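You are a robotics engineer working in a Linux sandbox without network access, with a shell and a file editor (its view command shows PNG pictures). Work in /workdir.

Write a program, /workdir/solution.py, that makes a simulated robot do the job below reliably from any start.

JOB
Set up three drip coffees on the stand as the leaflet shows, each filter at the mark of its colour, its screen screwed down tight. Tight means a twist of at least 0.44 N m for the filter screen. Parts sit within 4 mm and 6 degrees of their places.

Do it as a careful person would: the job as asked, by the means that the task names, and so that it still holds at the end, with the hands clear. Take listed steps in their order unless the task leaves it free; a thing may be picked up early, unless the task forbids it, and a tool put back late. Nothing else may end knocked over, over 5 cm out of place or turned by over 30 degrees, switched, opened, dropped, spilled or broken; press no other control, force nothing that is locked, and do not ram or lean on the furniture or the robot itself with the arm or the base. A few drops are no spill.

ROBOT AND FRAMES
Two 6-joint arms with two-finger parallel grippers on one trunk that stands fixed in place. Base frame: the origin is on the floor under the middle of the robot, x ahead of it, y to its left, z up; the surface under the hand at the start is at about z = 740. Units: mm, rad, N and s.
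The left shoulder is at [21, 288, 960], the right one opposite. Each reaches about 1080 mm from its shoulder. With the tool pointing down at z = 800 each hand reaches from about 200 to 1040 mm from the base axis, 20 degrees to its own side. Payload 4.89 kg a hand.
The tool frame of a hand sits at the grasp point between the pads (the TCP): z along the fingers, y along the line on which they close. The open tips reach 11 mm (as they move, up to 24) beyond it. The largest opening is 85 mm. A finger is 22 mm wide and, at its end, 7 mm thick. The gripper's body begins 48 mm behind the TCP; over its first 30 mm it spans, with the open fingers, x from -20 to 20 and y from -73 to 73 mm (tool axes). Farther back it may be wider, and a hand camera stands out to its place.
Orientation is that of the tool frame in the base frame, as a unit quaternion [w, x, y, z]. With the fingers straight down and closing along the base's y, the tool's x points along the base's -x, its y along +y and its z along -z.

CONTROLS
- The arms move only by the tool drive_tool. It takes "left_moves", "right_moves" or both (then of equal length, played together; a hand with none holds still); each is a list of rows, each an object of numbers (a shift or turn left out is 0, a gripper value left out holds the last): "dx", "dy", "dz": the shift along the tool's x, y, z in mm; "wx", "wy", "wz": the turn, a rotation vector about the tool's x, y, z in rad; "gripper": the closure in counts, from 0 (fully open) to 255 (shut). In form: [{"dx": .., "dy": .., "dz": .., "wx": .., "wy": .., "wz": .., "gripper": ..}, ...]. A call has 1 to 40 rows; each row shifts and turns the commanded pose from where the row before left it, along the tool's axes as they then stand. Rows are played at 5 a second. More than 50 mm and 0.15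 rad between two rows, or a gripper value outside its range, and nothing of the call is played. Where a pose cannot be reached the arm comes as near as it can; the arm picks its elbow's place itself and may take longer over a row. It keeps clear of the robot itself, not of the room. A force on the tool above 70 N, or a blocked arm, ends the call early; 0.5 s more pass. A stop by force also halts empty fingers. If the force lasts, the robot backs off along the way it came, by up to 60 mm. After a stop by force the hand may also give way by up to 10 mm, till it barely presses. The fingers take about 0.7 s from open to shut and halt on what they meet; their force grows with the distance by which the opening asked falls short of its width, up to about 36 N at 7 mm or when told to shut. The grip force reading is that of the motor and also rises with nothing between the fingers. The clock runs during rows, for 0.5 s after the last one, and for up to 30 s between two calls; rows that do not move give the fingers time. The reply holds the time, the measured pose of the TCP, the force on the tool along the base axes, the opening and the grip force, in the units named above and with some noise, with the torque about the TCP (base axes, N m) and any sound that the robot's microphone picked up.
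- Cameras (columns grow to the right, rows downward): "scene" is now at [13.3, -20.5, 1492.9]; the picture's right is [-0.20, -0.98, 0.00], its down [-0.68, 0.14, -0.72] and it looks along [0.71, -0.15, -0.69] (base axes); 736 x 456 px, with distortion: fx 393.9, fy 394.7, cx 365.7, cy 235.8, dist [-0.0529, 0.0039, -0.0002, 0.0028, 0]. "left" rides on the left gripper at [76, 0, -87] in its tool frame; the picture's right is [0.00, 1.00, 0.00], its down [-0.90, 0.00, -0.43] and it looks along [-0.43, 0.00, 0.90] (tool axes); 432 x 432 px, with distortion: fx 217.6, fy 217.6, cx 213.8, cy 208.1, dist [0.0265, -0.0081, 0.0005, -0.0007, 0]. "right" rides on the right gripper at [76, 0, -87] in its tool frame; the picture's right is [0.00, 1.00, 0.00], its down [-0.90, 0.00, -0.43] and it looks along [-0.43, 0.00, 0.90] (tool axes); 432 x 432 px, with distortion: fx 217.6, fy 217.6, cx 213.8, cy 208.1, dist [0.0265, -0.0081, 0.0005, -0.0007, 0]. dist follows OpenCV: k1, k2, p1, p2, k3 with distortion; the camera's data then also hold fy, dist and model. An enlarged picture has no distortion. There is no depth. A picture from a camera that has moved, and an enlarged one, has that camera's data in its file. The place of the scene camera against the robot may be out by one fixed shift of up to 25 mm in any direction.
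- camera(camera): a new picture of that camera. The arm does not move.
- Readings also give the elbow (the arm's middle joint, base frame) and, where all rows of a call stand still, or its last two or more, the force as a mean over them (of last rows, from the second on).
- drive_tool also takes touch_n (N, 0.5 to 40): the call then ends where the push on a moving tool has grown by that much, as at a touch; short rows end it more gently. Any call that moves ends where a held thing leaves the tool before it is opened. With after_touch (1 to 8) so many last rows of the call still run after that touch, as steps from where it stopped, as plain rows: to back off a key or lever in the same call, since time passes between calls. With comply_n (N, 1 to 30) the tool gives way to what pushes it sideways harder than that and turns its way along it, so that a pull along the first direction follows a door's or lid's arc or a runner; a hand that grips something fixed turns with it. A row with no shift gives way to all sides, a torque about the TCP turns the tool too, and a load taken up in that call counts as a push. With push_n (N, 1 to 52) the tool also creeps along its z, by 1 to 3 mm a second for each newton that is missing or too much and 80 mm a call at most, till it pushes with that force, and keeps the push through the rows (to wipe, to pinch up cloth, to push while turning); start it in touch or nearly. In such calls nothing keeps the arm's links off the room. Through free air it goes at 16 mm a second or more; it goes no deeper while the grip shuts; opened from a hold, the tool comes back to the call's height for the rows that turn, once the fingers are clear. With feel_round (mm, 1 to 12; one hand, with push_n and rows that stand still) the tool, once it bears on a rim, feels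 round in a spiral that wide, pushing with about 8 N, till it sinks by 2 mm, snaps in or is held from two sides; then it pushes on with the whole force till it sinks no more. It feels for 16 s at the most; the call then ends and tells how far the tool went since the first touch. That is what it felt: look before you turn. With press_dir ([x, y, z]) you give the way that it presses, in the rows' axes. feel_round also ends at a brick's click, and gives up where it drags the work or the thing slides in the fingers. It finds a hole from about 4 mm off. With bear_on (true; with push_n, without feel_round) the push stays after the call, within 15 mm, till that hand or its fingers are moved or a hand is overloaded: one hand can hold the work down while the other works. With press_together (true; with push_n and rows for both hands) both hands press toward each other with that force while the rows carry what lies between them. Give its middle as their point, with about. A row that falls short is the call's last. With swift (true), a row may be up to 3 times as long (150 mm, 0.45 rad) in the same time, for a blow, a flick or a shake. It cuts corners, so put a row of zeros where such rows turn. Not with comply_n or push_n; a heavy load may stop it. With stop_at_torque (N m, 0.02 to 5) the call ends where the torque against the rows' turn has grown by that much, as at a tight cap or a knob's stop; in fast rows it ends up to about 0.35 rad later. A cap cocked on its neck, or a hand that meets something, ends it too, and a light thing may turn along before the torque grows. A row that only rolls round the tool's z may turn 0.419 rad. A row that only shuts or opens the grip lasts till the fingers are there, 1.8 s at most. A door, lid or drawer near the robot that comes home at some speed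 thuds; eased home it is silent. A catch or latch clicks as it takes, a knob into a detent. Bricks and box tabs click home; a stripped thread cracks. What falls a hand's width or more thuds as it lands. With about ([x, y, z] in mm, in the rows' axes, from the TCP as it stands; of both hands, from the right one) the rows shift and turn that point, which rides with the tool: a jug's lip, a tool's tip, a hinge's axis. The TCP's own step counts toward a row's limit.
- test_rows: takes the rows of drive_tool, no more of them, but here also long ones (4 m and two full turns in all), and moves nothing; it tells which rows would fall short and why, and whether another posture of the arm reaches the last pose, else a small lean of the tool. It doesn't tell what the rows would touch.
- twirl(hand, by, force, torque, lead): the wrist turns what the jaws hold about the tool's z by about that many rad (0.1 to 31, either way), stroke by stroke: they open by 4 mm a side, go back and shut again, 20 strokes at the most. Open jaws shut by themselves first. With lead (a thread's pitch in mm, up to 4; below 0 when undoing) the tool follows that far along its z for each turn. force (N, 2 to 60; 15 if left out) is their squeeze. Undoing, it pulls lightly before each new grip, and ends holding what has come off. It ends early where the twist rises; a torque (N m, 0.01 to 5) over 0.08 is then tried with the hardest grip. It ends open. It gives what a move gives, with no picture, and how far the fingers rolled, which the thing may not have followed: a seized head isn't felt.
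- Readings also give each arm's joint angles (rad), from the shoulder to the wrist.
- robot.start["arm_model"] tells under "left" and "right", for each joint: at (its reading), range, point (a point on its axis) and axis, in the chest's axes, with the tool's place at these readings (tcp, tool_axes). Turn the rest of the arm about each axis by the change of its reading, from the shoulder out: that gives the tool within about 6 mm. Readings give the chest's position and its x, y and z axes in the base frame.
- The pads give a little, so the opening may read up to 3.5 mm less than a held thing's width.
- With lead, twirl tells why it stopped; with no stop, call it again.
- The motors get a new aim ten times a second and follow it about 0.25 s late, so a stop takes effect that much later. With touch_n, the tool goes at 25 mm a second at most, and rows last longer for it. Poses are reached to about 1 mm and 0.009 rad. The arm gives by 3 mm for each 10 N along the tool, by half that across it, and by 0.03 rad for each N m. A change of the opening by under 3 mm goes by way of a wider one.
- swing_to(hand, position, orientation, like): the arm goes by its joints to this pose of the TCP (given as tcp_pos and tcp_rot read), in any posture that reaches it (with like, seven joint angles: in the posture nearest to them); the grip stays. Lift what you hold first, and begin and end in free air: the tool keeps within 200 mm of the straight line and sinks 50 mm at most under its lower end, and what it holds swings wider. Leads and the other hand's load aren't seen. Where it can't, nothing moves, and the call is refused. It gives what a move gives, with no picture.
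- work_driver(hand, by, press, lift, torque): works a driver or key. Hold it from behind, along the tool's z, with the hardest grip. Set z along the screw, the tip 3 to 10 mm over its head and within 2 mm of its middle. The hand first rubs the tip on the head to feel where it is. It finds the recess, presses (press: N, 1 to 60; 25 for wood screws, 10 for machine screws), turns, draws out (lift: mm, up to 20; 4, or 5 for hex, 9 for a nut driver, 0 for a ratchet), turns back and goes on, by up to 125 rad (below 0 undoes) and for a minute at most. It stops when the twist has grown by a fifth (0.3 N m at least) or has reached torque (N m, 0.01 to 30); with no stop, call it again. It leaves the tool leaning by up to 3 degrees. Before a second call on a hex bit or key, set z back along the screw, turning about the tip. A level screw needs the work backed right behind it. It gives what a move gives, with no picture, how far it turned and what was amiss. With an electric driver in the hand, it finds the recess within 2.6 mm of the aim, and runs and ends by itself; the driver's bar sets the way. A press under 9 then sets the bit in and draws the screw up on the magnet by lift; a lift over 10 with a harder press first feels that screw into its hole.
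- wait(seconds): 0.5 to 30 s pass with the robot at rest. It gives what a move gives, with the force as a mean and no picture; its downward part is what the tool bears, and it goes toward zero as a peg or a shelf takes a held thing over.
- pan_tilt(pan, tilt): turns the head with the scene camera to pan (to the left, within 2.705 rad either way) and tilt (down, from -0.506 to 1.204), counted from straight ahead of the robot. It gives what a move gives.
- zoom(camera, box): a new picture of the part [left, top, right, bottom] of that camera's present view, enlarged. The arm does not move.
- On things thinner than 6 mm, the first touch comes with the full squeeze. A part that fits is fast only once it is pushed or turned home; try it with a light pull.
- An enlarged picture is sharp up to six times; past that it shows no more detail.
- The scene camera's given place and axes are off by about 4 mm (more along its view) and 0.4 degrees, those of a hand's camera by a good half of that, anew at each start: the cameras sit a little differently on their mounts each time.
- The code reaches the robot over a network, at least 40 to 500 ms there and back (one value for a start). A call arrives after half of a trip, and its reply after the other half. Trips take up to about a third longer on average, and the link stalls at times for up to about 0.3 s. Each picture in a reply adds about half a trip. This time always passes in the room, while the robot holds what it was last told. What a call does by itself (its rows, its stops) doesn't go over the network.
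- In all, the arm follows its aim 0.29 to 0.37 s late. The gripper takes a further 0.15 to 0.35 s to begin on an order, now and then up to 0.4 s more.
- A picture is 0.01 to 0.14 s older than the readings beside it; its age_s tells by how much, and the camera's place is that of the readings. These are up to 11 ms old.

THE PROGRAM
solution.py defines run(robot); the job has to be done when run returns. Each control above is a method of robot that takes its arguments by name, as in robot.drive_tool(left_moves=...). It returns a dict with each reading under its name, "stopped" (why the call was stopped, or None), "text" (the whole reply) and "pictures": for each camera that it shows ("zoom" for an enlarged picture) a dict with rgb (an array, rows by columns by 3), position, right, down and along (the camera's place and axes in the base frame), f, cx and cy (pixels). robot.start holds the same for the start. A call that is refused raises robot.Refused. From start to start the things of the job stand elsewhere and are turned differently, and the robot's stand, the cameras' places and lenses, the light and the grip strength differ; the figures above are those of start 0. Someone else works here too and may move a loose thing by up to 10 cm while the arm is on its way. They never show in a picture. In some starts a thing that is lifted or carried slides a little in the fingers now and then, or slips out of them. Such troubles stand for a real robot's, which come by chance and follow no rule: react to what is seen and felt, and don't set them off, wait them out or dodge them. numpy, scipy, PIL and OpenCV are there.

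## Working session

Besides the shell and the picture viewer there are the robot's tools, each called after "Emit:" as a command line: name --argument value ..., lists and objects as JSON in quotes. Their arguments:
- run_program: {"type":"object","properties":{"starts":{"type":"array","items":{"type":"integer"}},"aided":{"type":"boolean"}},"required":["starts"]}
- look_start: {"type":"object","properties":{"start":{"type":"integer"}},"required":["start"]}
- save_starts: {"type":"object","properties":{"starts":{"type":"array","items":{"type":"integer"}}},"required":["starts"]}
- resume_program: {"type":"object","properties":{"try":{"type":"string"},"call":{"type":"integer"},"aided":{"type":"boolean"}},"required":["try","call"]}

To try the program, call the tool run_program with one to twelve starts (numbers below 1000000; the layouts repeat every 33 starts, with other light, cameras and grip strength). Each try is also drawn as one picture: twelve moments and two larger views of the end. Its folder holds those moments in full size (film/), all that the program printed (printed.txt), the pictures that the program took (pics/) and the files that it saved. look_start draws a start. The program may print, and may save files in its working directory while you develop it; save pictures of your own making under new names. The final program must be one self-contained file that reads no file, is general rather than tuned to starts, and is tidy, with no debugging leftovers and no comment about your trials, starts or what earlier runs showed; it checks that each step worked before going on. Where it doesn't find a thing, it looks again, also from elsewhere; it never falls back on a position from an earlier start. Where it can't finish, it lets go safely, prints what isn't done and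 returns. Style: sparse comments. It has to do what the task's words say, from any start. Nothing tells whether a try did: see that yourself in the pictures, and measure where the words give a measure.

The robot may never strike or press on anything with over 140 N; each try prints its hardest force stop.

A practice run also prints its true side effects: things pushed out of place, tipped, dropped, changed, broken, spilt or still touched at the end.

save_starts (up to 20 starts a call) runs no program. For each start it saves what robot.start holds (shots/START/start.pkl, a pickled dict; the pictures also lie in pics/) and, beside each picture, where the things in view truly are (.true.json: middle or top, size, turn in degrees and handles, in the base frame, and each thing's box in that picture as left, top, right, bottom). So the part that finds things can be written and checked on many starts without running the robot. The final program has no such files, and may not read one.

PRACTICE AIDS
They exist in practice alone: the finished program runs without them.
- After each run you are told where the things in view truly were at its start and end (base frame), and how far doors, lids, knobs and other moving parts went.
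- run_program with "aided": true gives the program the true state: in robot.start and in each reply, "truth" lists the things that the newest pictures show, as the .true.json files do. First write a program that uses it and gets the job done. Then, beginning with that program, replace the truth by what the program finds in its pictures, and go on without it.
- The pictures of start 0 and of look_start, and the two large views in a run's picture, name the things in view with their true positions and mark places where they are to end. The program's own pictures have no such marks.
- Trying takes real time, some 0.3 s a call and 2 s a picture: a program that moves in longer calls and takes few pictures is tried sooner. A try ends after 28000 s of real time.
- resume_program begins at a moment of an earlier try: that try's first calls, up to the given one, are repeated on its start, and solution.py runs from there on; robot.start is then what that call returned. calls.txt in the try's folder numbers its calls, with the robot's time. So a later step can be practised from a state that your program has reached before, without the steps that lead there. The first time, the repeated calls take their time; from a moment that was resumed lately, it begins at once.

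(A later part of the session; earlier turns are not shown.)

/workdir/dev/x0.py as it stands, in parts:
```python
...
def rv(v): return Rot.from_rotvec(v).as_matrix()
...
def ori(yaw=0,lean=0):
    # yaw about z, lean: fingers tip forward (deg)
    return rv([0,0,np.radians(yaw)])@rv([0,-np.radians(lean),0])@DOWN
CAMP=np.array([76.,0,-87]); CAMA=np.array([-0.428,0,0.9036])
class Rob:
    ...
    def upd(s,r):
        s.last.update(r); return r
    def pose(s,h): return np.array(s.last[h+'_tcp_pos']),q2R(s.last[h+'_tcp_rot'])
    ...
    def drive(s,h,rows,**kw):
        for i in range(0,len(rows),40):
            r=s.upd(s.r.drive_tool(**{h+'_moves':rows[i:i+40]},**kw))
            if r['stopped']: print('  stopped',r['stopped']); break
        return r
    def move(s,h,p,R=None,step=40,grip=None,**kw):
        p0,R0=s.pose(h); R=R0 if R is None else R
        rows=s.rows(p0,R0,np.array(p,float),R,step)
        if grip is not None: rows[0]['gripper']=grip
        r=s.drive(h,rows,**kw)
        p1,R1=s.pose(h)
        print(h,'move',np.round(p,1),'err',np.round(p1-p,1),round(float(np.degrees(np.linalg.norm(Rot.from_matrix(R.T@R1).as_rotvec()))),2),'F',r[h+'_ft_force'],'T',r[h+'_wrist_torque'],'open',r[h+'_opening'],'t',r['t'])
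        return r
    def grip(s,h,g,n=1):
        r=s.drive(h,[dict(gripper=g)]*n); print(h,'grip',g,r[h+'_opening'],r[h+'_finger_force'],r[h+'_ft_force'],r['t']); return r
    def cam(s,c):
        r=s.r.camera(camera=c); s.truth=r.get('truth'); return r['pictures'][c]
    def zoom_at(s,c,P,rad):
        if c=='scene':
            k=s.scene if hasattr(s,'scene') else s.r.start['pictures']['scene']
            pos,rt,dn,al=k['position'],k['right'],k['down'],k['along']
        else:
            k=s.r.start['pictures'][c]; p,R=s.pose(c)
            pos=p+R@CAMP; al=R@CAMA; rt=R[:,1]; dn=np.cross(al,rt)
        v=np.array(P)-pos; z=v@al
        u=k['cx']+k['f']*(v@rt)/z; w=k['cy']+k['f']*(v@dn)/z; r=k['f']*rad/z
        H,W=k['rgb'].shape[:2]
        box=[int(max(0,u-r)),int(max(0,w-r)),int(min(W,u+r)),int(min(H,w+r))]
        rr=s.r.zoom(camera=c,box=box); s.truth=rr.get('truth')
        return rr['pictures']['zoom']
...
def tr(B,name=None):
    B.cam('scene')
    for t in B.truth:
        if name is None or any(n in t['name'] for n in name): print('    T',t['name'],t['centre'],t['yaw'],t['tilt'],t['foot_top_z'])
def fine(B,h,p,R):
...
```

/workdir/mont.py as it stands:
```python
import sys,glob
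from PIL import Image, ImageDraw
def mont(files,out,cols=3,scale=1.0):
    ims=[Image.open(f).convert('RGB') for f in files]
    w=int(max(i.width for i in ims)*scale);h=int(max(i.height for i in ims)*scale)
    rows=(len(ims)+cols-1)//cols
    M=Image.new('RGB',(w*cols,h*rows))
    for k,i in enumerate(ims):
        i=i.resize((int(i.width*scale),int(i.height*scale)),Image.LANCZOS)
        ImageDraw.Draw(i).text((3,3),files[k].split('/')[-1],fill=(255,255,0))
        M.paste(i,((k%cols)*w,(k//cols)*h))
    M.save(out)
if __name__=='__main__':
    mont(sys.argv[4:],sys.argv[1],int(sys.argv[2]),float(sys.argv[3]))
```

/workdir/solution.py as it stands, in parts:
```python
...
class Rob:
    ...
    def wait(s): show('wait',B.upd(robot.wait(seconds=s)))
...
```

Emit:
run_program --starts '[3]'

```text
start 3: the program ran to its end; ended at 69 s after 53 calls; force stops 0; side effects: none; picture: runs/005_start3/film.png
truly, at the start (base frame, mm): coffee stand middle [825.0, -70.0, 752.0], turned -90.0 degrees; milk glass middle [1020.0, 222.0, 776.0], turned 105.0 degrees; red drip saucer middle [739.0, 136.0, 757.0], turned -174.0 degrees; red filter cup middle [650.0, -318.0, 765.0], turned -58.0 degrees; red filter lid middle [707.0, -411.0, 766.0], turned 77.0 degrees; milk glass middle [858.0, 272.0, 784.0], turned -179.0 degrees; gold drip saucer middle [727.0, 353.0, 757.0], turned 59.0 degrees; gold filter cup middle [692.0, -116.0, 765.0], turned 0.0 degrees; gold filter lid middle [689.0, -591.0, 758.0], turned 6.0 degrees; milk glass middle [940.0, -12.0, 776.0], turned 172.0 degrees; blue drip saucer middle [940.0, 436.0, 752.0], turned -91.0 degrees; blue filter cup middle [970.0, -380.0, 765.0], turned 14.0 degrees; blue filter lid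 middle [687.0, 19.0, 758.0], turned -160.0 degrees; filter screen middle [809.0, -264.0, 769.0], turned -78.0 degrees; filter screen middle [892.0, -442.0, 769.0], turned -50.0 degrees; filter screen middle [741.0, -493.0, 769.0], turned -37.0 degrees
truly, at the end (base frame, mm): coffee stand middle [825.0, -70.0, 752.0], turned -90.0 degrees; milk glass middle [1020.0, 222.0, 776.0], turned 105.0 degrees; red drip saucer middle [739.0, 136.0, 757.0], turned -174.0 degrees; red filter cup middle [650.0, -318.0, 765.0], turned -58.0 degrees; red filter lid middle [707.0, -411.0, 766.0], turned 77.0 degrees; milk glass middle [858.0, 272.0, 784.0], turned -179.0 degrees; gold drip saucer middle [727.0, 353.0, 757.0], turned 59.0 degrees; gold filter cup middle [692.0, -116.0, 765.0], turned 0.0 degrees; milk glass middle [940.0, -12.0, 776.0], turned 172.0 degrees; blue drip saucer middle [940.0, 436.0, 752.0], turned -91.0 degrees; blue filter cup middle [970.0, -380.0, 765.0], turned 14.0 degrees; blue filter lid middle [687.0, 19.0, 758.0], turned -160.0 degrees; filter screen middle [809.0, -264.0, 769.0], turned -78.0 degrees; filter screen middle [892.0, -442.0, 769.0], turned -50.0 degrees; bamboo board middle [815.0, -385.0, 746.0], turned -90.0 degrees; leaflet middle [1111.0, -102.0, 873.0], turned -96.0 degrees
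0. 0.] [0.117, 0.578, 0.0, 1.381, 1.958, 1.571, 0.117]
go [ 0.  0. -5.] 1 0 t 25.1 err [0.2 0.3 0.1] rot [0. 0. 0.] [0.117, 0.583, 0.0, 1.388, 1.969, 1.571, 0.117]
go [ 0.  0. 20.] 1 0 t 26.1 err [0.  0.1 0. ] rot [0. 0. 0.] [0.117, 0.565, 0.0, 1.361, 1.927, 1.571, 0.117]
wait t 27.2 err [0.  0.2 0. ] rot [0. 0. 0.] [0.117, 0.565, 0.0, 1.361, 1.927, 1.571, 0.117]
go [ 50. 100.   0.] 3 2 t 28.9 err [-0.5 -0.7 -1.4] rot [0. 0. 0.] [0.237, 0.766, 0.0, 1.023, 1.789, 1.571, 0.237]
wait t 30.0 err [-0.5 -0.9 -1.2] rot [0. 0. 0.] [0.237, 0.766, 0.0, 1.025, 1.789, 1.571, 0.237]
go [  0.   0. -20.] 10 0 t 32.7 err [ 0.2 -0.1 -1.2] rot [0. 0. 0.] [0.237, 0.78, 0.0, 1.049, 1.829, 1.571, 0.237]
wait t 33.7 err [ 0.1 -0.1 -1.1] rot [0. 0. 0.] [0.239, 0.78, 0.0, 1.049, 1.829, 1.571, 0.239]
go [ 0.  0. 20.] 10 0 t 36.4 err [0.1 0.6 0.7] rot [0. 0. 0.] [0.239, 0.768, 0.0, 1.016, 1.784, 1.571, 0.239]
wait t 37.5 err [0.  0.6 0.5] rot [0. 0. 0.] [0.239, 0.768, 0.0, 1.016, 1.784, 1.571, 0.239]
go [  0.   0. -20.] 10 0 t 40.2 err [0.2 0.  0.4] rot [0. 0. 0.] [0.239, 0.78, 0.0, 1.047, 1.827, 1.571, 0.239]
wait t 41.3 err [0.2 0.  0.7] rot [0. 0. 0.] [0.239, 0.78, 0.0, 1.047, 1.827, 1.571, 0.239]
go [ -50. -100.    0.] 3 2 t 43.0 err [-1.5 -0.6  0. ] rot [0. 0. 0.] [0.115, 0.578, 0.0, 1.395, 1.974, 1.571, 0.115]
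wait t 44.0 err [-1.5 -0.4 -0.1] rot [0. 0. 0.] [0.115, 0.578, 0.0, 1.395, 1.972, 1.571, 0.117]
go [ 50. 100.   0.] 3 2 t 45.8 err [-0.9  0.2 -1. ] rot [0. 0. 0.] [0.239, 0.778, 0.0, 1.052, 1.831, 1.571, 0.239]
wait t 46.9 err [-1.   0.2 -1.1] rot [0. 0. 0.] [0.239, 0.778, 0.0, 1.054, 1.831, 1.571, 0.239]
right grip 0 85.0 0.0 [0.1, 0.6, -0.8] 47.8
right grip 10 82.2 0.0 [0.2, 0.2, -0.4] 49.4
right grip 20 78.5 0.1 [-1.0, -0.8, -0.7] 50.9
right grip 40 72.4 0.0 [0.0, 0.1, 1.0] 52.9
right grip 60 65.2 0.0 [0.3, -0.4, -0.1] 54.2
right grip 80 58.1 0.0 [0.2, -0.1, 0.3] 55.5
right grip 100 52.0 0.0 [0.4, 0.2, -0.1] 57.4
right grip 120 45.0 0.1 [-0.9, -0.8, -0.2] 58.7
right grip 140 38.2 0.0 [0.5, -0.1, -0.1] 60.0
right grip 160 31.9 0.1 [0.4, -0.8, -0.7] 61.8
right grip 180 25.1 0.1 [-0.7, 0.5, -0.3] 62.9
right grip 200 18.3 0.0 [0.3, 0.5, 0.3] 64.7
right grip 220 11.3 0.1 [0.8, 0.3, -0.2] 66.0
right grip 240 5.0 0.1 [0.5, -0.5, 0.5] 67.9
right grip 255 0.0 32.6 [-0.7, -0.1, 0.1] 69.2
{'stopped': None, 'text': 'every row is in reach', 'every row is in reach': '', 'pictures': {}}
{'stopped': None, 'text': 'every row is in reach', 'every row is in reach': '', 'pictures': {}}
```

```bash
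cd /workdir; cat runs/005_start3/printed.txt
```

```text
go [200. 100. -80.] 6 0 t 2.8 err [-0.3 -1.2  0.6] rot [0. 0. 0.] [0.119, 0.559, 0.0, 1.37, 1.929, 1.571, 0.119]
wait t 3.9 err [-0.4 -1.1  0.6] rot [0. 0. 0.] [0.119, 0.559, 0.0, 1.368, 1.929, 1.571, 0.119]
wait t 5.2 err [-0.4 -1.2  0.6] rot [0. 0. 0.] [0.119, 0.559, 0.0, 1.368, 1.929, 1.571, 0.119]
wait t 7.7 err [-0.4 -1.1  0.6] rot [0. 0. 0.] [0.119, 0.559, 0.0, 1.368, 1.929, 1.571, 0.119]
go [0. 0. 0.] 1 0 t 9.5 err [-0.2 -0.1  0.6] rot [0. 0. 0.] [0.12, 0.56, 0.0, 1.367, 1.927, 1.571, 0.12]
go [0. 0. 0.] 1 0 t 10.4 err [-0.2 -0.2  0.6] rot [0. 0. 0.] [0.119, 0.56, 0.0, 1.367, 1.927, 1.571, 0.12]
go [0.5 0.  0. ] 1 0 t 11.3 err [-0.7 -0.2  0.6] rot [0. 0. 0.] [0.12, 0.56, 0.0, 1.367, 1.927, 1.571, 0.12]
go [0.5 0.  0. ] 1 0 t 12.2 err [-1.2 -0.2  0.6] rot [0. 0. 0.] [0.12, 0.56, 0.0, 1.367, 1.927, 1.571, 0.119]
go [0.5 0.  0. ] 1 0 t 13.2 err [-0.6  0.6 -0.1] rot [0. 0. 0.] [0.12, 0.564, 0.0, 1.365, 1.927, 1.571, 0.12]
go [0.5 0.  0. ] 1 0 t 14.1 err [-0.1  0.   1. ] rot [0. 0. 0.] [0.12, 0.564, 0.0, 1.36, 1.923, 1.571, 0.12]
go [0.  0.5 0. ] 1 0 t 15.0 err [-0.7  0.6 -0.3] rot [0. 0. 0.] [0.122, 0.565, 0.0, 1.361, 1.927, 1.571, 0.122]
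go [0.  0.5 0. ] 1 0 t 15.9 err [0. 0. 0.] rot [0. 0. 0.] [0.12, 0.567, 0.0, 1.36, 1.925, 1.571, 0.12]
go [0.  0.5 0. ] 1 0 t 16.8 err [0.3 0.7 0.1] rot [0. 0. 0.] [0.122, 0.567, 0.0, 1.358, 1.925, 1.571, 0.122]
go [0.  0.5 0. ] 1 0 t 17.7 err [-0.6  1.4 -0.3] rot [0. 0. 0.] [0.124, 0.567, 0.0, 1.36, 1.925, 1.571, 0.124]
go [ 0. -1.  0.] 1 0 t 18.6 err [-0.1  0.4  0. ] rot [0. 0. 0.] [0.122, 0.567, 0.0, 1.36, 1.925, 1.571, 0.122]
go [ 0. -1.  0.] 1 0 t 19.7 err [-0.4  0.5  0. ] rot [0. 0. 0.] [0.12, 0.565, 0.0, 1.361, 1.927, 1.571, 0.12]
go [ 0. -1.  0.] 1 0 t 20.6 err [-0.5  0.5  0.2] rot [0. 0. 0.] [0.119, 0.564, 0.0, 1.363, 1.927, 1.571, 0.119]
go [ 0. -1.  0.] 1 0 t 21.5 err [0.3 0.4 0.2] rot [0. 0. 0.] [0.117, 0.565, 0.0, 1.361, 1.925, 1.571, 0.117]
go [ 0.  0. -5.] 1 0 t 22.4 err [0.3 0.1 0. ] rot [0. 0. 0.] [0.117, 0.569, 0.0, 1.368, 1.937, 1.571, 0.117]
go [ 0.  0. -5.] 1 0 t 23.3 err [0.1 0.2 0.3] rot [0. 0. 0.] [0.117, 0.572, 0.0, 1.375, 1.948, 1.571, 0.117]
go [ 0.  0. -5.] 1 0 t 24.2 err [0.2 0.4 0.2] rot [0. 0. 0.] [0.117, 0.578, 0.0, 1.381, 1.958, 1.571, 0.117]
go [ 0.  0. -5.] 1 0 t 25.1 err [0.2 0.3 0.1] rot [0. 0. 0.] [0.117, 0.583, 0.0, 1.388, 1.969, 1.571, 0.117]
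go [ 0.  0. 20.] 1 0 t 26.1 err [0.  0.1 0. ] rot [0. 0. 0.] [0.117, 0.565, 0.0, 1.361, 1.927, 1.571, 0.117]
wait t 27.2 err [0.  0.2 0. ] rot [0. 0. 0.] [0.117, 0.565, 0.0, 1.361, 1.927, 1.571, 0.117]
go [ 50. 100.   0.] 3 2 t 28.9 err [-0.5 -0.7 -1.4] rot [0. 0. 0.] [0.237, 0.766, 0.0, 1.023, 1.789, 1.571, 0.237]
wait t 30.0 err [-0.5 -0.9 -1.2] rot [0. 0. 0.] [0.237, 0.766, 0.0, 1.025, 1.789, 1.571, 0.237]
go [  0.   0. -20.] 10 0 t 32.7 err [ 0.2 -0.1 -1.2] rot [0. 0. 0.] [0.237, 0.78, 0.0, 1.049, 1.829, 1.571, 0.237]
wait t 33.7 err [ 0.1 -0.1 -1.1] rot [0. 0. 0.] [0.239, 0.78, 0.0, 1.049, 1.829, 1.571, 0.239]
go [ 0.  0. 20.] 10 0 t 36.4 err [0.1 0.6 0.7] rot [0. 0. 0.] [0.239, 0.768, 0.0, 1.016, 1.784, 1.571, 0.239]
wait t 37.5 err [0.  0.6 0.5] rot [0. 0. 0.] [0.239, 0.768, 0.0, 1.016, 1.784, 1.571, 0.239]
go [  0.   0. -20.] 10 0 t 40.2 err [0.2 0.  0.4] rot [0. 0. 0.] [0.239, 0.78, 0.0, 1.047, 1.827, 1.571, 0.239]
wait t 41.3 err [0.2 0.  0.7] rot [0. 0. 0.] [0.239, 0.78, 0.0, 1.047, 1.827, 1.571, 0.239]
go [ -50. -100.    0.] 3 2 t 43.0 err [-1.5 -0.6  0. ] rot [0. 0. 0.] [0.115, 0.578, 0.0, 1.395, 1.974, 1.571, 0.115]
wait t 44.0 err [-1.5 -0.4 -0.1] rot [0. 0. 0.] [0.115, 0.578, 0.0, 1.395, 1.972, 1.571, 0.117]
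go [ 50. 100.   0.] 3 2 t 45.8 err [-0.9  0.2 -1. ] rot [0. 0. 0.] [0.239, 0.778, 0.0, 1.052, 1.831, 1.571, 0.239]
wait t 46.9 err [-1.   0.2 -1.1] rot [0. 0. 0.] [0.239, 0.778, 0.0, 1.054, 1.831, 1.571, 0.239]
right grip 0 85.0 0.0 [0.1, 0.6, -0.8] 47.8
right grip 10 82.2 0.0 [0.2, 0.2, -0.4] 49.4
right grip 20 78.5 0.1 [-1.0, -0.8, -0.7] 50.9
right grip 40 72.4 0.0 [0.0, 0.1, 1.0] 52.9
right grip 60 65.2 0.0 [0.3, -0.4, -0.1] 54.2
right grip 80 58.1 0.0 [0.2, -0.1, 0.3] 55.5
right grip 100 52.0 0.0 [0.4, 0.2, -0.1] 57.4
right grip 120 45.0 0.1 [-0.9, -0.8, -0.2] 58.7
right grip 140 38.2 0.0 [0.5, -0.1, -0.1] 60.0
right grip 160 31.9 0.1 [0.4, -0.8, -0.7] 61.8
right grip 180 25.1 0.1 [-0.7, 0.5, -0.3] 62.9
right grip 200 18.3 0.0 [0.3, 0.5, 0.3] 64.7
right grip 220 11.3 0.1 [0.8, 0.3, -0.2] 66.0
right grip 240 5.0 0.1 [0.5, -0.5, 0.5] 67.9
right grip 255 0.0 32.6 [-0.7, -0.1, 0.1] 69.2
{'stopped': None, 'text': 'every row is in reach', 'every row is in reach': '', 'pictures': {}}
{'stopped': None, 'text': 'every row is in reach', 'every row is in reach': '', 'pictures': {}}
```

```bash
cd /workdir; cat >> dev/x0.py <<'E'
class Rob2(Rob):
    def __init__(s,robot):
        s.r=robot; s.last=dict(robot.start); s.upd(robot.wait(seconds=.5)); s.cmd={h:s.pose(h) for h in('left','right')}
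        s.k={c:s.cam(c) for c in('scene',)}
    def sync(s,h): s.cmd[h]=s.pose(h)
    def rep(s,h,tag,r):
        p1,R1=s.pose(h); p,R=s.cmd[h]
        print(h,tag,np.round(p1,1),'err',np.round(p1-p,1),np.round(np.degrees(Rot.from_matrix(R1@R.T).as_rotvec()),1),'F',r[h+'_ft_force'],'T',r[h+'_wrist_torque'],'open',r[h+'_opening'],'t',r['t'],extra(r))
    def move(s,h,p,R=None,step=40,grip=None,astep=.13,**kw):
        p0,R0=s.cmd[h]; R=R0 if R is None else R; p=np.array(p,float)
        rows=s.rows(p0,R0,p,R,step,astep)
        if grip is not None: rows[0]['gripper']=grip
        r=s.drive(h,rows,**kw); s.cmd[h]=(p,R); s.rep(h,'move',r)
        if r['stopped'] or 'push_n' in kw: s.sync(h)
        return r
    def fine(s,h,p,R=None,tol=.5):
        p=np.array(p,float); s.move(h,p,R); R=s.cmd[h][1]
        for i in range(4):
            m,Rm=s.pose(h)
            if np.linalg.norm((m-p)[:2])<tol: break
            s.cmd[h]=(p+.7*(m-p),R); s.move(h,p,R)
    def zoom_at(s,c,P,rad):
        if c=='scene':
            k=s.k['scene']; pos,rt,dn,al=k['position'],k['right'],k['down'],k['along']
        else:
            if c not in s.k: s.k[c]=s.cam(c)
            k=s.k[c]; p,R=s.pose(c)
            pos=p+R@CAMP; al=R@CAMA; rt=R[:,1]; dn=np.cross(al,rt)
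        v=np.array(P)-pos; z=v@al
        u=k['cx']+k['f']*(v@rt)/z; w=k['cy']+k['f']*(v@dn)/z; r=k['f']*rad/z
        H,W=k['rgb'].shape[:2]
        box=[int(max(0,u-r)),int(max(0,w-r)),int(min(W,u+r)),int(min(H,w+r))]
        rr=s.r.zoom(camera=c,box=box); s.truth=rr.get('truth')
        for t in s.truth or []:
            if np.hypot(*(np.array(t['centre'][:2])-P[:2]))<30: print('    T',t['name'],t['centre'],t['yaw'],t['tilt'],t['foot_top_z'],{k:v for k,v in t.items() if k not in('name','centre','yaw','tilt','foot_top_z','size','box')})
        return rr['pictures']['zoom']
def extra(r):
    return [l for l in r['text'].split('\n') if not l.startswith(('t:','left_','right_','chest','head','left joints','right joints'))]
E
cat dev/x0.py > solution.py; cat >> solution.py <<'E'
def run(robot):
    B=Rob2(robot); h='right'
    W=np.array([831.2,-70,870])
    B.move(h,[W[0],W[1],960],ori(0))
    B.fine(h,[W[0],W[1],940])
    B.zoom_at(h,W,45)
    B.move(h,[W[0],W[1],885],step=4,touch_n=4)
    B.zoom_at('scene',W,70)
    B.zoom_at(h,W,45)
    for i in range(3):
        r=B.upd(robot.twirl(hand=h,by=6.3,force=15,torque=0.5,lead=1.0)); B.rep(h,'twirl',r); B.sync(h)
        B.zoom_at('scene',W,70)
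E
```

```text
(no output)
```

Emit:
resume_program --try "004_start3" --call 51 --aided true

```text
start 3: the program ran to its end; ended at 107 s after 16 calls; force stops 0; side effects: none; picture: runs/006_start3/film.png
truly, at the start (base frame, mm): coffee stand middle [825.0, -70.0, 752.0], turned -90.0 degrees; milk glass middle [1020.0, 222.0, 776.0], turned 105.0 degrees; red drip saucer middle [739.0, 136.0, 757.0], turned -174.0 degrees; red filter cup middle [650.0, -318.0, 765.0], turned -58.0 degrees; red filter lid middle [707.0, -411.0, 766.0], turned 77.0 degrees; milk glass middle [858.0, 272.0, 784.0], turned -179.0 degrees; gold drip saucer middle [727.0, 353.0, 757.0], turned 59.0 degrees; gold filter cup middle [692.0, -116.0, 765.0], turned 0.0 degrees; gold filter lid middle [689.0, -591.0, 758.0], turned 6.0 degrees; milk glass middle [940.0, -12.0, 776.0], turned 172.0 degrees; blue drip saucer middle [940.0, 436.0, 752.0], turned -91.0 degrees; blue filter cup middle [970.0, -380.0, 765.0], turned 14.0 degrees; blue filter lid middle [687.0, 19.0, 758.0], turned -160.0 degrees; filter screen middle [809.0, -264.0, 769.0], turned -78.0 degrees; filter screen middle [892.0, -442.0, 769.0], turned -50.0 degrees; filter screen middle [741.0, -493.0, 769.0], turned -37.0 degrees
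truly, at the end (base frame, mm): coffee stand middle [825.0, -70.0, 752.0], turned -90.0 degrees; milk glass middle [1020.0, 222.0, 776.0], turned 105.0 degrees; red drip saucer middle [833.0, -70.0, 827.0], turned 100.0 degrees; red filter cup middle [650.0, -318.0, 765.0], turned -58.0 degrees; milk glass middle [833.0, -70.0, 788.0], turned -179.0 degrees; gold drip saucer middle [727.0, 353.0, 757.0], turned 59.0 degrees; gold filter cup middle [832.0, -69.0, 852.0], turned 4.0 degrees; gold filter lid middle [689.0, -591.0, 758.0], turned 6.0 degrees; milk glass middle [940.0, -12.0, 776.0], turned 172.0 degrees; blue filter cup middle [970.0, -380.0, 765.0], turned 14.0 degrees; blue filter lid middle [687.0, 19.0, 758.0], turned -160.0 degrees; filter screen middle [809.0, -264.0, 769.0], turned -78.0 degrees; filter screen middle [832.0, -69.0, 871.0], turned 174.0 degrees; leaflet middle [1111.0, -102.0, 873.0], turned -96.0 degrees; bamboo board middle [815.0, 245.0, 746.0], turned -90.0 degrees; bamboo board middle [815.0, -385.0, 746.0], turned -90.0 degrees
, 0.0] open 15.6 t 80.7 ["stopped in row 5 (right hand): the force on the tool changed by as much as was asked; the commanded pose now lies on the row's line, as far along as the tool got"]
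    T coffee stand [825.0, -70.0, 752.0] -90.0 0 [740.0, 764.0] {}
    T red drip saucer [833.0, -70.0, 827.0] 101.0 0 [817.0, 836.0] {}
    T milk glass [833.0, -70.0, 788.0] -179.0 0 [752.0, 824.0] {}
    T gold filter cup [832.0, -70.0, 852.0] 5.0 0 [827.0, 877.0] {}
    T filter screen [831.0, -69.0, 898.0] -38.0 1 [876.0, 919.0] {}
    T coffee stand [825.0, -70.0, 752.0] -90.0 0 [740.0, 764.0] {}
    T red drip saucer [833.0, -70.0, 827.0] 101.0 0 [817.0, 836.0] {}
    T milk glass [833.0, -70.0, 788.0] -179.0 0 [752.0, 824.0] {}
    T gold filter cup [832.0, -70.0, 852.0] 5.0 0 [827.0, 877.0] {}
    T filter screen [831.0, -69.0, 898.0] -38.0 1 [876.0, 919.0] {}
right twirl [831.3 -69.5 926.1] err [ 0.  -0.1 -3.4] [ 0.4 -0.1 39.8] F [0.1, -0.5, 0.6] T [0.0, 0.0, -0.01] open 0.0 t 101.8 ['fingers rolled: 2.443', 'strokes: 2', 'stopped: the grip shut on nothing']
    T coffee stand [825.0, -70.0, 752.0] -90.0 0 [740.0, 764.0] {}
    T red drip saucer [833.0, -70.0, 827.0] 100.0 0 [817.0, 836.0] {}
    T milk glass [833.0, -70.0, 788.0] -179.0 0 [752.0, 824.0] {}
    T gold filter cup [832.0, -69.0, 852.0] 4.0 0 [827.0, 877.0] {}
    T filter screen [832.0, -69.0, 871.0] 174.0 0 [850.0, 892.0] {}
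right twirl [831.3 -69.5 926.1] err [0. 0. 0.] [0. 0. 0.] F [-0.7, 0.4, -0.7] T [0.05, 0.02, -0.03] open 0.0 t 104.1 ['fingers rolled: 0.0', 'strokes: 0', 'stopped: the jaws are shut, and hold nothing']
    T coffee stand [825.0, -70.0, 752.0] -90.0 0 [740.0, 764.0] {}
    T red drip saucer [833.0, -70.0, 827.0] 100.0 0 [817.0, 836.0] {}
    T milk glass [833.0, -70.0, 788.0] -179.0 0 [752.0, 824.0] {}
    T gold filter cup [832.0, -69.0, 852.0] 4.0 0 [827.0, 877.0] {}
    T filter screen [832.0, -69.0, 871.0] 174.0 0 [850.0, 892.0] {}
right twirl [831.3 -69.5 926. ] err [ 0.   0.  -0.1] [0. 0. 0.] F [0.1, 0.3, 0.3] T [-0.04, -0.01, -0.02] open 0.0 t 106.5 ['fingers rolled: 0.0', 'strokes: 0', 'stopped: the jaws are shut, and hold nothing']
    T coffee stand [825.0, -70.0, 752.0] -90.0 0 [740.0, 764.0] {}
    T red drip saucer [833.0, -70.0, 827.0] 100.0 0 [817.0, 836.0] {}
    T milk glass [833.0, -70.0, 788.0] -179.0 0 [752.0, 824.0] {}
    T gold filter cup [832.0, -69.0, 852.0] 4.0 0 [827.0, 877.0] {}
    T filter screen [832.0, -69.0, 871.0] 174.0 0 [850.0, 892.0] {}
```

```bash
cd /workdir; grep -v '    T' runs/006_start3/printed.txt; python3 mont.py pics/a.png 2 1 $(ls runs/006_start3/pics/*zoom.png | tail -6 | head -4); cat runs/006_start3/calls.txt | tail -18| tr '\n' ';'
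```

```text
right move [832.4 -71.3 960.4] err [ 1.2 -1.3  0.4] [0.1 0.  0. ] F [0.4, 0.2, -0.7] T [-0.02, 0.01, -0.01] open 15.6 t 77.2 []
right move [833.3 -71.6 941.4] err [ 2.1 -1.6  1.4] [0.2 0.  0. ] F [0.3, -0.4, -0.5] T [0.0, -0.01, 0.02] open 15.6 t 78.1 []
right move [831.5 -70.1 940.2] err [ 0.3 -0.1  0.2] [0.2 0.  0. ] F [-0.2, -0.2, -0.3] T [0.01, -0.02, -0.04] open 15.6 t 79.0 []
  stopped stopped in row 5 (right hand): the force on the tool changed by as much as was asked; the commanded pose now lies on the row's line, as far along as the tool got
right move [831.3 -69.4 929.5] err [ 0.1  0.6 44.5] [0.2 0.  0. ] F [-1.0, -0.5, -0.1] T [-0.03, 0.05, 0.0] open 15.6 t 80.7 ["stopped in row 5 (right hand): the force on the tool changed by as much as was asked; the commanded pose now lies on the row's line, as far along as the tool got"]
right twirl [831.3 -69.5 926.1] err [ 0.  -0.1 -3.4] [ 0.4 -0.1 39.8] F [0.1, -0.5, 0.6] T [0.0, 0.0, -0.01] open 0.0 t 101.8 ['fingers rolled: 2.443', 'strokes: 2', 'stopped: the grip shut on nothing']
right twirl [831.3 -69.5 926.1] err [0. 0. 0.] [0. 0. 0.] F [-0.7, 0.4, -0.7] T [0.05, 0.02, -0.03] open 0.0 t 104.1 ['fingers rolled: 0.0', 'strokes: 0', 'stopped: the jaws are shut, and hold nothing']
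right twirl [831.3 -69.5 926. ] err [ 0.   0.  -0.1] [0. 0. 0.] F [0.1, 0.3, 0.3] T [-0.04, -0.01, -0.02] open 0.0 t 106.5 ['fingers rolled: 0.0', 'strokes: 0', 'stopped: the jaws are shut, and hold nothing']
50 71.6 s drive_tool;51 73.1 s drive_tool;52 74.2 s wait;53 74.2 s camera;54 77.2 s drive_tool;55 78.1 s drive_tool;56 79.0 s drive_tool;57 79.0 s camera;58 79.1 s zoom;59 80.7 s drive_tool;60 80.8 s zoom;61 80.9 s zoom;62 101.8 s twirl;63 101.9 s zoom;64 104.1 s twirl;65 104.2 s zoom;66 106.5 s twirl;67 106.5 s zoom;
```

View /workdir/pics/a.png

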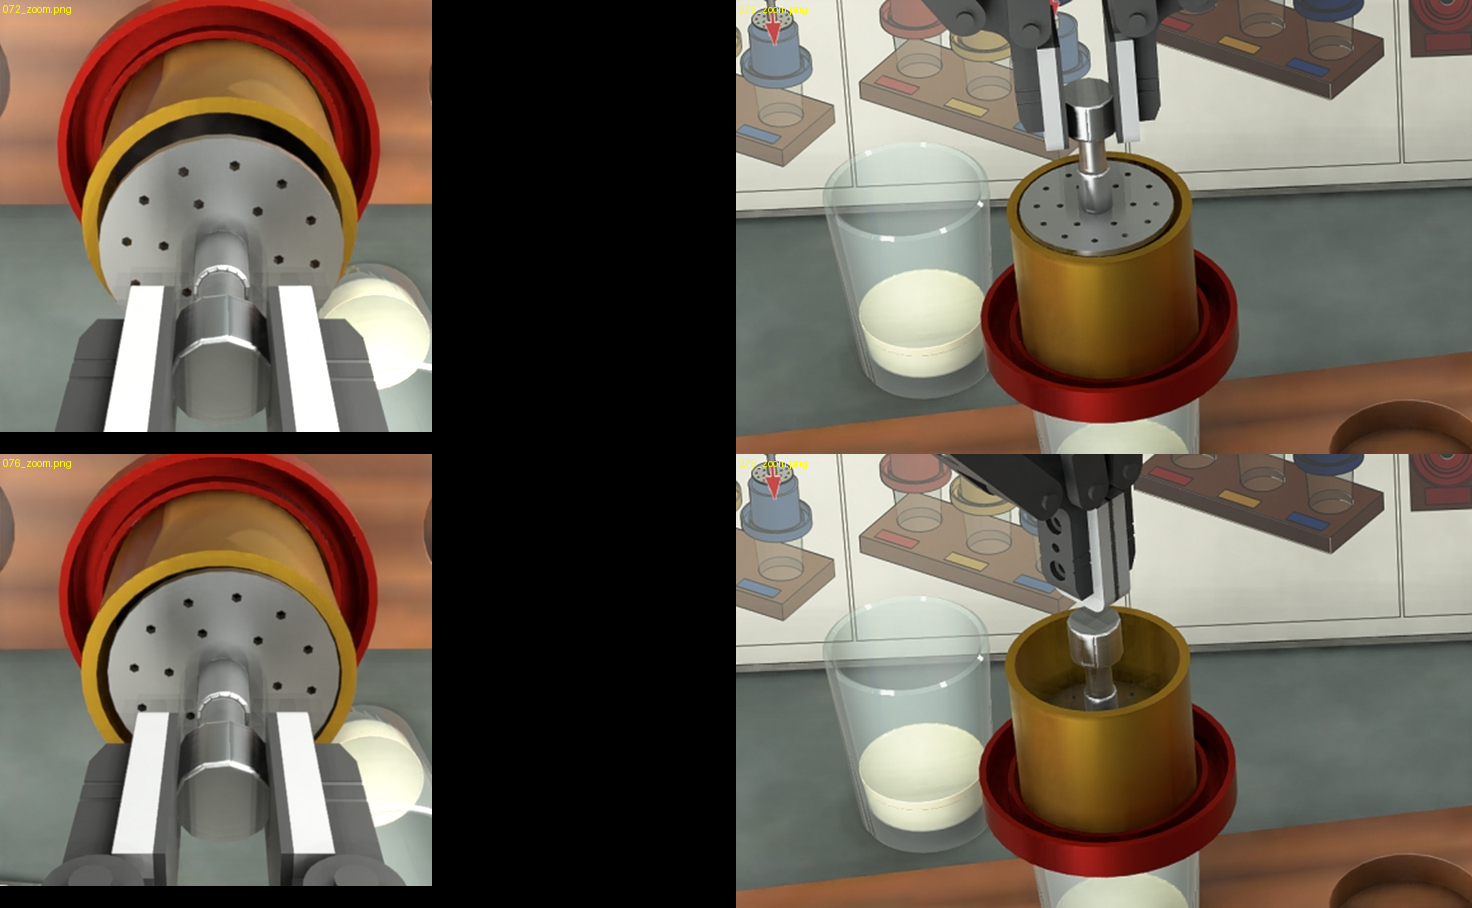

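```bash
cd /workdir; cat dev/x0.py > solution.py; cat >> solution.py <<'E'
def run(robot):
    B=Rob2(robot); h='right'
    W=np.array([832,-69,870])
    B.grip(h,170)
    B.fine(h,[W[0],W[1],920],ori(60))
    B.move(h,[W[0],W[1],902],step=4,touch_n=4)
    B.grip(h,255)
    B.zoom_at('scene',W,70)
    for i in range(4):
        p,R=B.cmd[h]
        r=B.move(h,p,R@rv([0,0,1.0]),astep=.1,stop_at_torque=0.5)
        B.zoom_at('scene',W,70)
    for i in range(2):
        r=B.upd(robot.twirl(hand=h,by=6.3,force=15,torque=0.5,lead=1.0)); B.rep(h,'twirl',r); B.sync(h)
        B.zoom_at('scene',W,70)
E
```

```text
(no output)
```

Emit:
resume_program --try "006_start3" --call 66 --aided true

```text
start 3: the program ran to its end; ended at 194 s after 19 calls; force stops 0; side effects: none; picture: runs/007_start3/film.png
truly, at the start (base frame, mm): coffee stand middle [825.0, -70.0, 752.0], turned -90.0 degrees; milk glass middle [1020.0, 222.0, 776.0], turned 105.0 degrees; red drip saucer middle [739.0, 136.0, 757.0], turned -174.0 degrees; red filter cup middle [650.0, -318.0, 765.0], turned -58.0 degrees; red filter lid middle [707.0, -411.0, 766.0], turned 77.0 degrees; milk glass middle [858.0, 272.0, 784.0], turned -179.0 degrees; gold drip saucer middle [727.0, 353.0, 757.0], turned 59.0 degrees; gold filter cup middle [692.0, -116.0, 765.0], turned 0.0 degrees; gold filter lid middle [689.0, -591.0, 758.0], turned 6.0 degrees; milk glass middle [940.0, -12.0, 776.0], turned 172.0 degrees; blue drip saucer middle [940.0, 436.0, 752.0], turned -91.0 degrees; blue filter cup middle [970.0, -380.0, 765.0], turned 14.0 degrees; blue filter lid middle [687.0, 19.0, 758.0], turned -160.0 degrees; filter screen middle [809.0, -264.0, 769.0], turned -78.0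 degrees; filter screen middle [892.0, -442.0, 769.0], turned -50.0 degrees; filter screen middle [741.0, -493.0, 769.0], turned -37.0 degrees
truly, at the end (base frame, mm): coffee stand middle [825.0, -70.0, 752.0], turned -90.0 degrees; milk glass middle [1020.0, 222.0, 776.0], turned 105.0 degrees; red drip saucer middle [834.0, -71.0, 827.0], turned -31.0 degrees; red filter cup middle [650.0, -318.0, 765.0], turned -58.0 degrees; milk glass middle [833.0, -70.0, 788.0], turned -179.0 degrees; gold drip saucer middle [727.0, 353.0, 757.0], turned 59.0 degrees; gold filter cup middle [833.0, -70.0, 852.0], turned 138.0 degrees; gold filter lid middle [689.0, -591.0, 758.0], turned 6.0 degrees; milk glass middle [940.0, -12.0, 776.0], turned 172.0 degrees; blue drip saucer middle [940.0, 436.0, 752.0], turned -91.0 degrees; blue filter lid middle [687.0, 19.0, 758.0], turned -160.0 degrees; filter screen middle [809.0, -264.0, 769.0], turned -78.0 degrees; filter screen middle [833.0, -70.0, 871.0], turned -50.0 degrees; leaflet middle [1111.0, -102.0, 873.0], turned -96.0 degrees; bamboo board middle [815.0, 245.0, 746.0], turned -90.0 degrees; bamboo board middle [815.0, -385.0, 746.0], turned -90.0 degrees
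0.6, 1.9] T [0.0, 0.0, 0.0] open 16.0 t 120.8 []
    T coffee stand [825.0, -70.0, 752.0] -90.0 0 [740.0, 764.0] {}
    T red drip saucer [832.0, -70.0, 827.0] 9.0 0 [817.0, 836.0] {}
    T milk glass [833.0, -70.0, 788.0] -179.0 0 [752.0, 824.0] {}
    T gold filter cup [832.0, -69.0, 852.0] -112.0 0 [827.0, 877.0] {}
    T filter screen [832.0, -69.0, 871.0] 59.0 0 [850.0, 892.0] {}
right move [832.  -70.  902.2] err [ 0.  -1.   0.2] [-0.   0.3  0.1] F [0.2, 0.0, -0.2] T [0.03, 0.01, 0.01] open 16.0 t 123.9 []
    T coffee stand [825.0, -70.0, 752.0] -90.0 0 [740.0, 764.0] {}
    T red drip saucer [832.0, -70.0, 827.0] -44.0 0 [817.0, 836.0] {}
    T milk glass [833.0, -70.0, 788.0] -179.0 0 [752.0, 824.0] {}
    T gold filter cup [832.0, -70.0, 852.0] -170.0 0 [827.0, 877.0] {}
    T filter screen [832.0, -70.0, 871.0] 2.0 0 [850.0, 892.0] {}
right move [831.6 -70.8 902.2] err [-0.4 -1.8  0.2] [0.3 0.  8.9] F [-0.9, 0.7, 3.2] T [0.08, 0.01, 0.02] open 16.0 t 126.7 ['right hand out of reach, approached as far as the arm can: row 10 (row 10: joint 6 at its end (1 is at the shoulder); short by 2.0 mm and 0.07 rad)']
    T coffee stand [825.0, -70.0, 752.0] -90.0 0 [740.0, 764.0] {}
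    T red drip saucer [832.0, -70.0, 827.0] -82.0 0 [817.0, 836.0] {}
    T milk glass [833.0, -70.0, 788.0] -179.0 0 [752.0, 824.0] {}
    T gold filter cup [832.0, -70.0, 852.0] 142.0 0 [827.0, 877.0] {}
    T filter screen [832.0, -71.0, 871.0] -47.0 0 [850.0, 892.0] {}
right twirl [832.4 -71.  901.6] err [ 0.4 -2.  -0.4] [  -0.8    1.1 -172.2] F [-1.0, 0.8, 0.5] T [0.01, -0.04, 0.01] open 23.1 t 164.5 ['fingers rolled: 6.301', 'strokes: 4']
    T coffee stand [825.0, -70.0, 752.0] -90.0 0 [740.0, 764.0] {}
    T red drip saucer [833.0, -71.0, 827.0] -165.0 0 [817.0, 836.0] {}
    T milk glass [833.0, -70.0, 788.0] -179.0 0 [752.0, 824.0] {}
    T gold filter cup [833.0, -71.0, 852.0] 140.0 0 [827.0, 877.0] {}
    T filter screen [833.0, -71.0, 871.0] -48.0 0 [850.0, 892.0] {}
right twirl [832.3 -70.7 902.3] err [-0.1  0.3  0.7] [-0.   0.  -1.3] F [-0.3, 0.4, 0.7] T [0.0, 0.01, 0.02] open 23.1 t 193.7 ['fingers rolled: 6.301', 'strokes: 4']
    T coffee stand [825.0, -70.0, 752.0] -90.0 0 [740.0, 764.0] {}
    T red drip saucer [834.0, -71.0, 827.0] -31.0 0 [817.0, 836.0] {}
    T milk glass [833.0, -70.0, 788.0] -179.0 0 [752.0, 824.0] {}
    T gold filter cup [833.0, -70.0, 852.0] 138.0 0 [827.0, 877.0] {}
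    T filter screen [833.0, -70.0, 871.0] -50.0 0 [850.0, 892.0] {}
```

```bash
cd /workdir; grep -v 'T coffee' runs/007_start3/printed.txt
```

```text
right grip 170 28.1 0.0 [0.0, 0.0, -0.2] 110.5
right move [832.  -68.8 919.6] err [ 0.   0.2 -0.4] [ 0.1 -0.1  0.1] F [-0.4, 0.3, 0.2] T [-0.01, -0.01, -0.01] open 28.1 t 111.8 []
right move [832.  -69.3 902.2] err [ 0.  -0.3  0.2] [ 0.1 -0.1  0.1] F [0.5, 0.5, -0.2] T [0.01, 0.04, 0.01] open 28.1 t 113.6 []
right grip 255 16.0 44.4 [-0.5, -0.4, -0.3] 115.1
    T red drip saucer [833.0, -69.0, 827.0] 99.0 0 [817.0, 836.0] {}
    T milk glass [833.0, -70.0, 788.0] -179.0 0 [752.0, 824.0] {}
    T gold filter cup [832.0, -69.0, 852.0] 2.0 0 [827.0, 877.0] {}
    T filter screen [832.0, -69.0, 871.0] 174.0 0 [850.0, 892.0] {}
right move [832.5 -68.4 902.1] err [0.5 0.6 0.1] [-0.3 -0.1  0.2] F [-0.3, 0.2, 3.0] T [-0.02, -0.02, 0.0] open 16.0 t 117.9 []
    T red drip saucer [832.0, -69.0, 827.0] 62.0 0 [817.0, 836.0] {}
    T milk glass [833.0, -70.0, 788.0] -179.0 0 [752.0, 824.0] {}
    T gold filter cup [832.0, -69.0, 852.0] -55.0 0 [827.0, 877.0] {}
    T filter screen [832.0, -69.0, 871.0] 117.0 0 [850.0, 892.0] {}
right move [831.9 -68.7 902.3] err [-0.1  0.3  0.3] [-0.3  0.2  0.2] F [0.0, -0.6, 1.9] T [0.0, 0.0, 0.0] open 16.0 t 120.8 []
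    T red drip saucer [832.0, -70.0, 827.0] 9.0 0 [817.0, 836.0] {}
    T milk glass [833.0, -70.0, 788.0] -179.0 0 [752.0, 824.0] {}
    T gold filter cup [832.0, -69.0, 852.0] -112.0 0 [827.0, 877.0] {}
    T filter screen [832.0, -69.0, 871.0] 59.0 0 [850.0, 892.0] {}
right move [832.  -70.  902.2] err [ 0.  -1.   0.2] [-0.   0.3  0.1] F [0.2, 0.0, -0.2] T [0.03, 0.01, 0.01] open 16.0 t 123.9 []
    T red drip saucer [832.0, -70.0, 827.0] -44.0 0 [817.0, 836.0] {}
    T milk glass [833.0, -70.0, 788.0] -179.0 0 [752.0, 824.0] {}
    T gold filter cup [832.0, -70.0, 852.0] -170.0 0 [827.0, 877.0] {}
    T filter screen [832.0, -70.0, 871.0] 2.0 0 [850.0, 892.0] {}
right move [831.6 -70.8 902.2] err [-0.4 -1.8  0.2] [0.3 0.  8.9] F [-0.9, 0.7, 3.2] T [0.08, 0.01, 0.02] open 16.0 t 126.7 ['right hand out of reach, approached as far as the arm can: row 10 (row 10: joint 6 at its end (1 is at the shoulder); short by 2.0 mm and 0.07 rad)']
    T red drip saucer [832.0, -70.0, 827.0] -82.0 0 [817.0, 836.0] {}
    T milk glass [833.0, -70.0, 788.0] -179.0 0 [752.0, 824.0] {}
    T gold filter cup [832.0, -70.0, 852.0] 142.0 0 [827.0, 877.0] {}
    T filter screen [832.0, -71.0, 871.0] -47.0 0 [850.0, 892.0] {}
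right twirl [832.4 -71.  901.6] err [ 0.4 -2.  -0.4] [  -0.8    1.1 -172.2] F [-1.0, 0.8, 0.5] T [0.01, -0.04, 0.01] open 23.1 t 164.5 ['fingers rolled: 6.301', 'strokes: 4']
    T red drip saucer [833.0, -71.0, 827.0] -165.0 0 [817.0, 836.0] {}
    T milk glass [833.0, -70.0, 788.0] -179.0 0 [752.0, 824.0] {}
    T gold filter cup [833.0, -71.0, 852.0] 140.0 0 [827.0, 877.0] {}
    T filter screen [833.0, -71.0, 871.0] -48.0 0 [850.0, 892.0] {}
right twirl [832.3 -70.7 902.3] err [-0.1  0.3  0.7] [-0.   0.  -1.3] F [-0.3, 0.4, 0.7] T [0.0, 0.01, 0.02] open 23.1 t 193.7 ['fingers rolled: 6.301', 'strokes: 4']
    T red drip saucer [834.0, -71.0, 827.0] -31.0 0 [817.0, 836.0] {}
    T milk glass [833.0, -70.0, 788.0] -179.0 0 [752.0, 824.0] {}
    T gold filter cup [833.0, -70.0, 852.0] 138.0 0 [827.0, 877.0] {}
    T filter screen [833.0, -70.0, 871.0] -50.0 0 [850.0, 892.0] {}
```

```bash
cd /workdir; cat dev/x0.py > solution.py; cat >> solution.py <<'E'
def run(robot):
    B=Rob2(robot); h='right'
    W=np.array([833,-70.3,870])
    B.move(h,[W[0],W[1],902],ori(0))
    g='left'
    R=ori(0,70)
    P=np.array([833,-70,858.])
    B.move(g,[560,150,960],ori(0,70),grip=30)
    B.zoom_at('scene',B.pose(g)[0]-R[:,2]*80,160)
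    B.move(g,[560,150,1000],ori(-70,70))
    B.zoom_at('scene',B.pose(g)[0]-B.pose(g)[1][:,2]*80,160)
    B.move(g,[560,150,1000],ori(-70,70)@rv([0,0,-1.57]))
    B.zoom_at('scene',B.pose(g)[0]-B.pose(g)[1][:,2]*80,160)
    B.move(g,[560,150,1000],ori(0,70))
    print(B.last['text'])
    B.move(g,P-R[:,2]*150,R)
    B.move(g,P-R[:,2]*60,R)
    B.zoom_at('scene',W,200)
    B.move(g,P-R[:,2]*5,R,step=10,touch_n=8)
    B.zoom_at('scene',W,200)
    print(B.last['text'])
E
```

```text
(no output)
```

Emit:
resume_program --try "007_start3" --call 84 --aided true

```text
start 3: the program ran to its end; ended at 215 s after 15 calls; force stops 0; side effects: none; picture: runs/008_start3/film.png
truly, at the start (base frame, mm): coffee stand middle [825.0, -70.0, 752.0], turned -90.0 degrees; milk glass middle [1020.0, 222.0, 776.0], turned 105.0 degrees; red drip saucer middle [739.0, 136.0, 757.0], turned -174.0 degrees; red filter cup middle [650.0, -318.0, 765.0], turned -58.0 degrees; red filter lid middle [707.0, -411.0, 766.0], turned 77.0 degrees; milk glass middle [858.0, 272.0, 784.0], turned -179.0 degrees; gold drip saucer middle [727.0, 353.0, 757.0], turned 59.0 degrees; gold filter cup middle [692.0, -116.0, 765.0], turned 0.0 degrees; gold filter lid middle [689.0, -591.0, 758.0], turned 6.0 degrees; milk glass middle [940.0, -12.0, 776.0], turned 172.0 degrees; blue drip saucer middle [940.0, 436.0, 752.0], turned -91.0 degrees; blue filter cup middle [970.0, -380.0, 765.0], turned 14.0 degrees; blue filter lid middle [687.0, 19.0, 758.0], turned -160.0 degrees; filter screen middle [809.0, -264.0, 769.0], turned -78.0 degrees; filter screen middle [892.0, -442.0, 769.0], turned -50.0 degrees; filter screen middle [741.0, -493.0, 769.0], turned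 -37.0 degrees
truly, at the end (base frame, mm): coffee stand middle [825.0, -70.0, 752.0], turned -90.0 degrees; milk glass middle [1020.0, 222.0, 776.0], turned 105.0 degrees; red drip saucer middle [833.0, -71.0, 827.0], turned -106.0 degrees; red filter cup middle [650.0, -318.0, 765.0], turned -58.0 degrees; milk glass middle [833.0, -70.0, 788.0], turned -179.0 degrees; gold drip saucer middle [727.0, 353.0, 757.0], turned 59.0 degrees; gold filter cup middle [832.0, -72.0, 852.0], turned 139.0 degrees; gold filter lid middle [689.0, -591.0, 758.0], turned 6.0 degrees; milk glass middle [940.0, -12.0, 776.0], turned 172.0 degrees; blue drip saucer middle [940.0, 436.0, 752.0], turned -91.0 degrees; blue filter cup middle [970.0, -380.0, 765.0], turned 14.0 degrees; blue filter lid middle [687.0, 19.0, 758.0], turned -160.0 degrees; filter screen middle [809.0, -264.0, 769.0], turned -78.0 degrees; filter screen middle [832.0, -72.0, 871.0], turned -49.0 degrees; leaflet middle [1111.0, -102.0, 873.0], turned -96.0 degrees; bamboo board middle [815.0, 245.0, 746.0], turned -90.0 degrees
g: 75.3
left_finger_force: 0.0
left_joint angles: [0.421, 0.405, 0.0, 2.334, 3.93, 1.962, 0.15]
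left_elbow: [208.6, 346.7, 1349.2]
right_tcp_pos: [833.8, -70.2, 902.1]
right_tcp_rot: [-0.002, 0.0, 1.0, -0.001]
right_ft_force: [-1.0, 0.0, -0.1]
right_wrist_torque: [0.0, -0.02, -0.01]
right_opening: 24.2
right_finger_force: 0.1
right_joint angles: [0.265, 0.972, 0.0, 0.738, 1.707, 1.571, 0.265]
right_elbow: [396.3, -321.7, 1198.6]
left joints allow a turn about the tool's z of: [3.142, -2.793]
chest position: [0.0, -0.1, 960.0]
chest axes: [[1.0, 0.0, 0.0], [0.0, 1.0, 0.0], [0.0, 0.0, 1.0]]
head pan, tilt: [-0.176, 0.808]
left move [692.8 -68.8 909.6] err [0.8 1.2 0.3] [-0.1 -0.  -0.1] F [-0.4, -0.7, 0.4] T [0.0, -0.02, -0.01] open 75.3 t 210.4 []
left move [776.8 -69.1 878.8] err [0.2 0.9 0.3] [-0.1 -0.  -0.1] F [0.5, -0.1, 0.4] T [-0.01, -0.01, 0.01] open 75.3 t 211.7 []
    T coffee stand [825.0, -70.0, 752.0] -90.0 0 [740.0, 764.0] {}
    T red drip saucer [833.0, -71.0, 827.0] -106.0 0 [817.0, 836.0] {}
    T milk glass [833.0, -70.0, 788.0] -179.0 0 [752.0, 824.0] {}
    T gold filter cup [832.0, -72.0, 852.0] 139.0 0 [827.0, 877.0] {}
    T filter screen [832.0, -72.0, 871.0] -49.0 0 [850.0, 892.0] {}
left move [828.1 -69.4 860.5] err [-0.2  0.6  0.8] [-0.1 -0.  -0.1] F [-0.3, -0.2, -0.8] T [0.03, 0.01, -0.03] open 75.3 t 214.7 []
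    T coffee stand [825.0, -70.0, 752.0] -90.0 0 [740.0, 764.0] {}
    T red drip saucer [833.0, -71.0, 827.0] -106.0 0 [817.0, 836.0] {}
    T milk glass [833.0, -70.0, 788.0] -179.0 0 [752.0, 824.0] {}
    T gold filter cup [832.0, -72.0, 852.0] 139.0 0 [827.0, 877.0] {}
    T filter screen [832.0, -72.0, 871.0] -49.0 0 [850.0, 892.0] {}
t: 214.7
left_tcp_pos: [828.1, -69.4, 860.5]
left_tcp_rot: [0.574, 0.0, 0.819, -0.001]
left_ft_force: [-0.3, -0.2, -0.8]
left_wrist_torque: [0.03, 0.01, -0.03]
left_opening: 75.3
left_finger_force: 0.0
left_joint angles: [0.55, 1.182, 0.0, 1.15, 3.499, 2.082, 0.206]
left_elbow: [393.0, 209.4, 1122.3]
right_tcp_pos: [833.9, -70.0, 902.0]
right_tcp_rot: [-0.002, -0.001, 1.0, -0.001]
right_ft_force: [0.5, -0.3, 0.3]
right_wrist_torque: [0.03, 0.01, 0.01]
right_opening: 24.2
right_finger_force: 0.1
right_joint angles: [0.267, 0.972, 0.0, 0.738, 1.707, 1.571, 0.265]
right_elbow: [396.3, -321.7, 1198.6]
left joints allow a turn about the tool's z of: [3.142, -2.793]
chest position: [0.0, -0.1, 960.0]
chest axes: [[1.0, 0.0, 0.0], [0.0, 1.0, 0.0], [0.0, 0.0, 1.0]]
head pan, tilt: [-0.176, 0.808]
```

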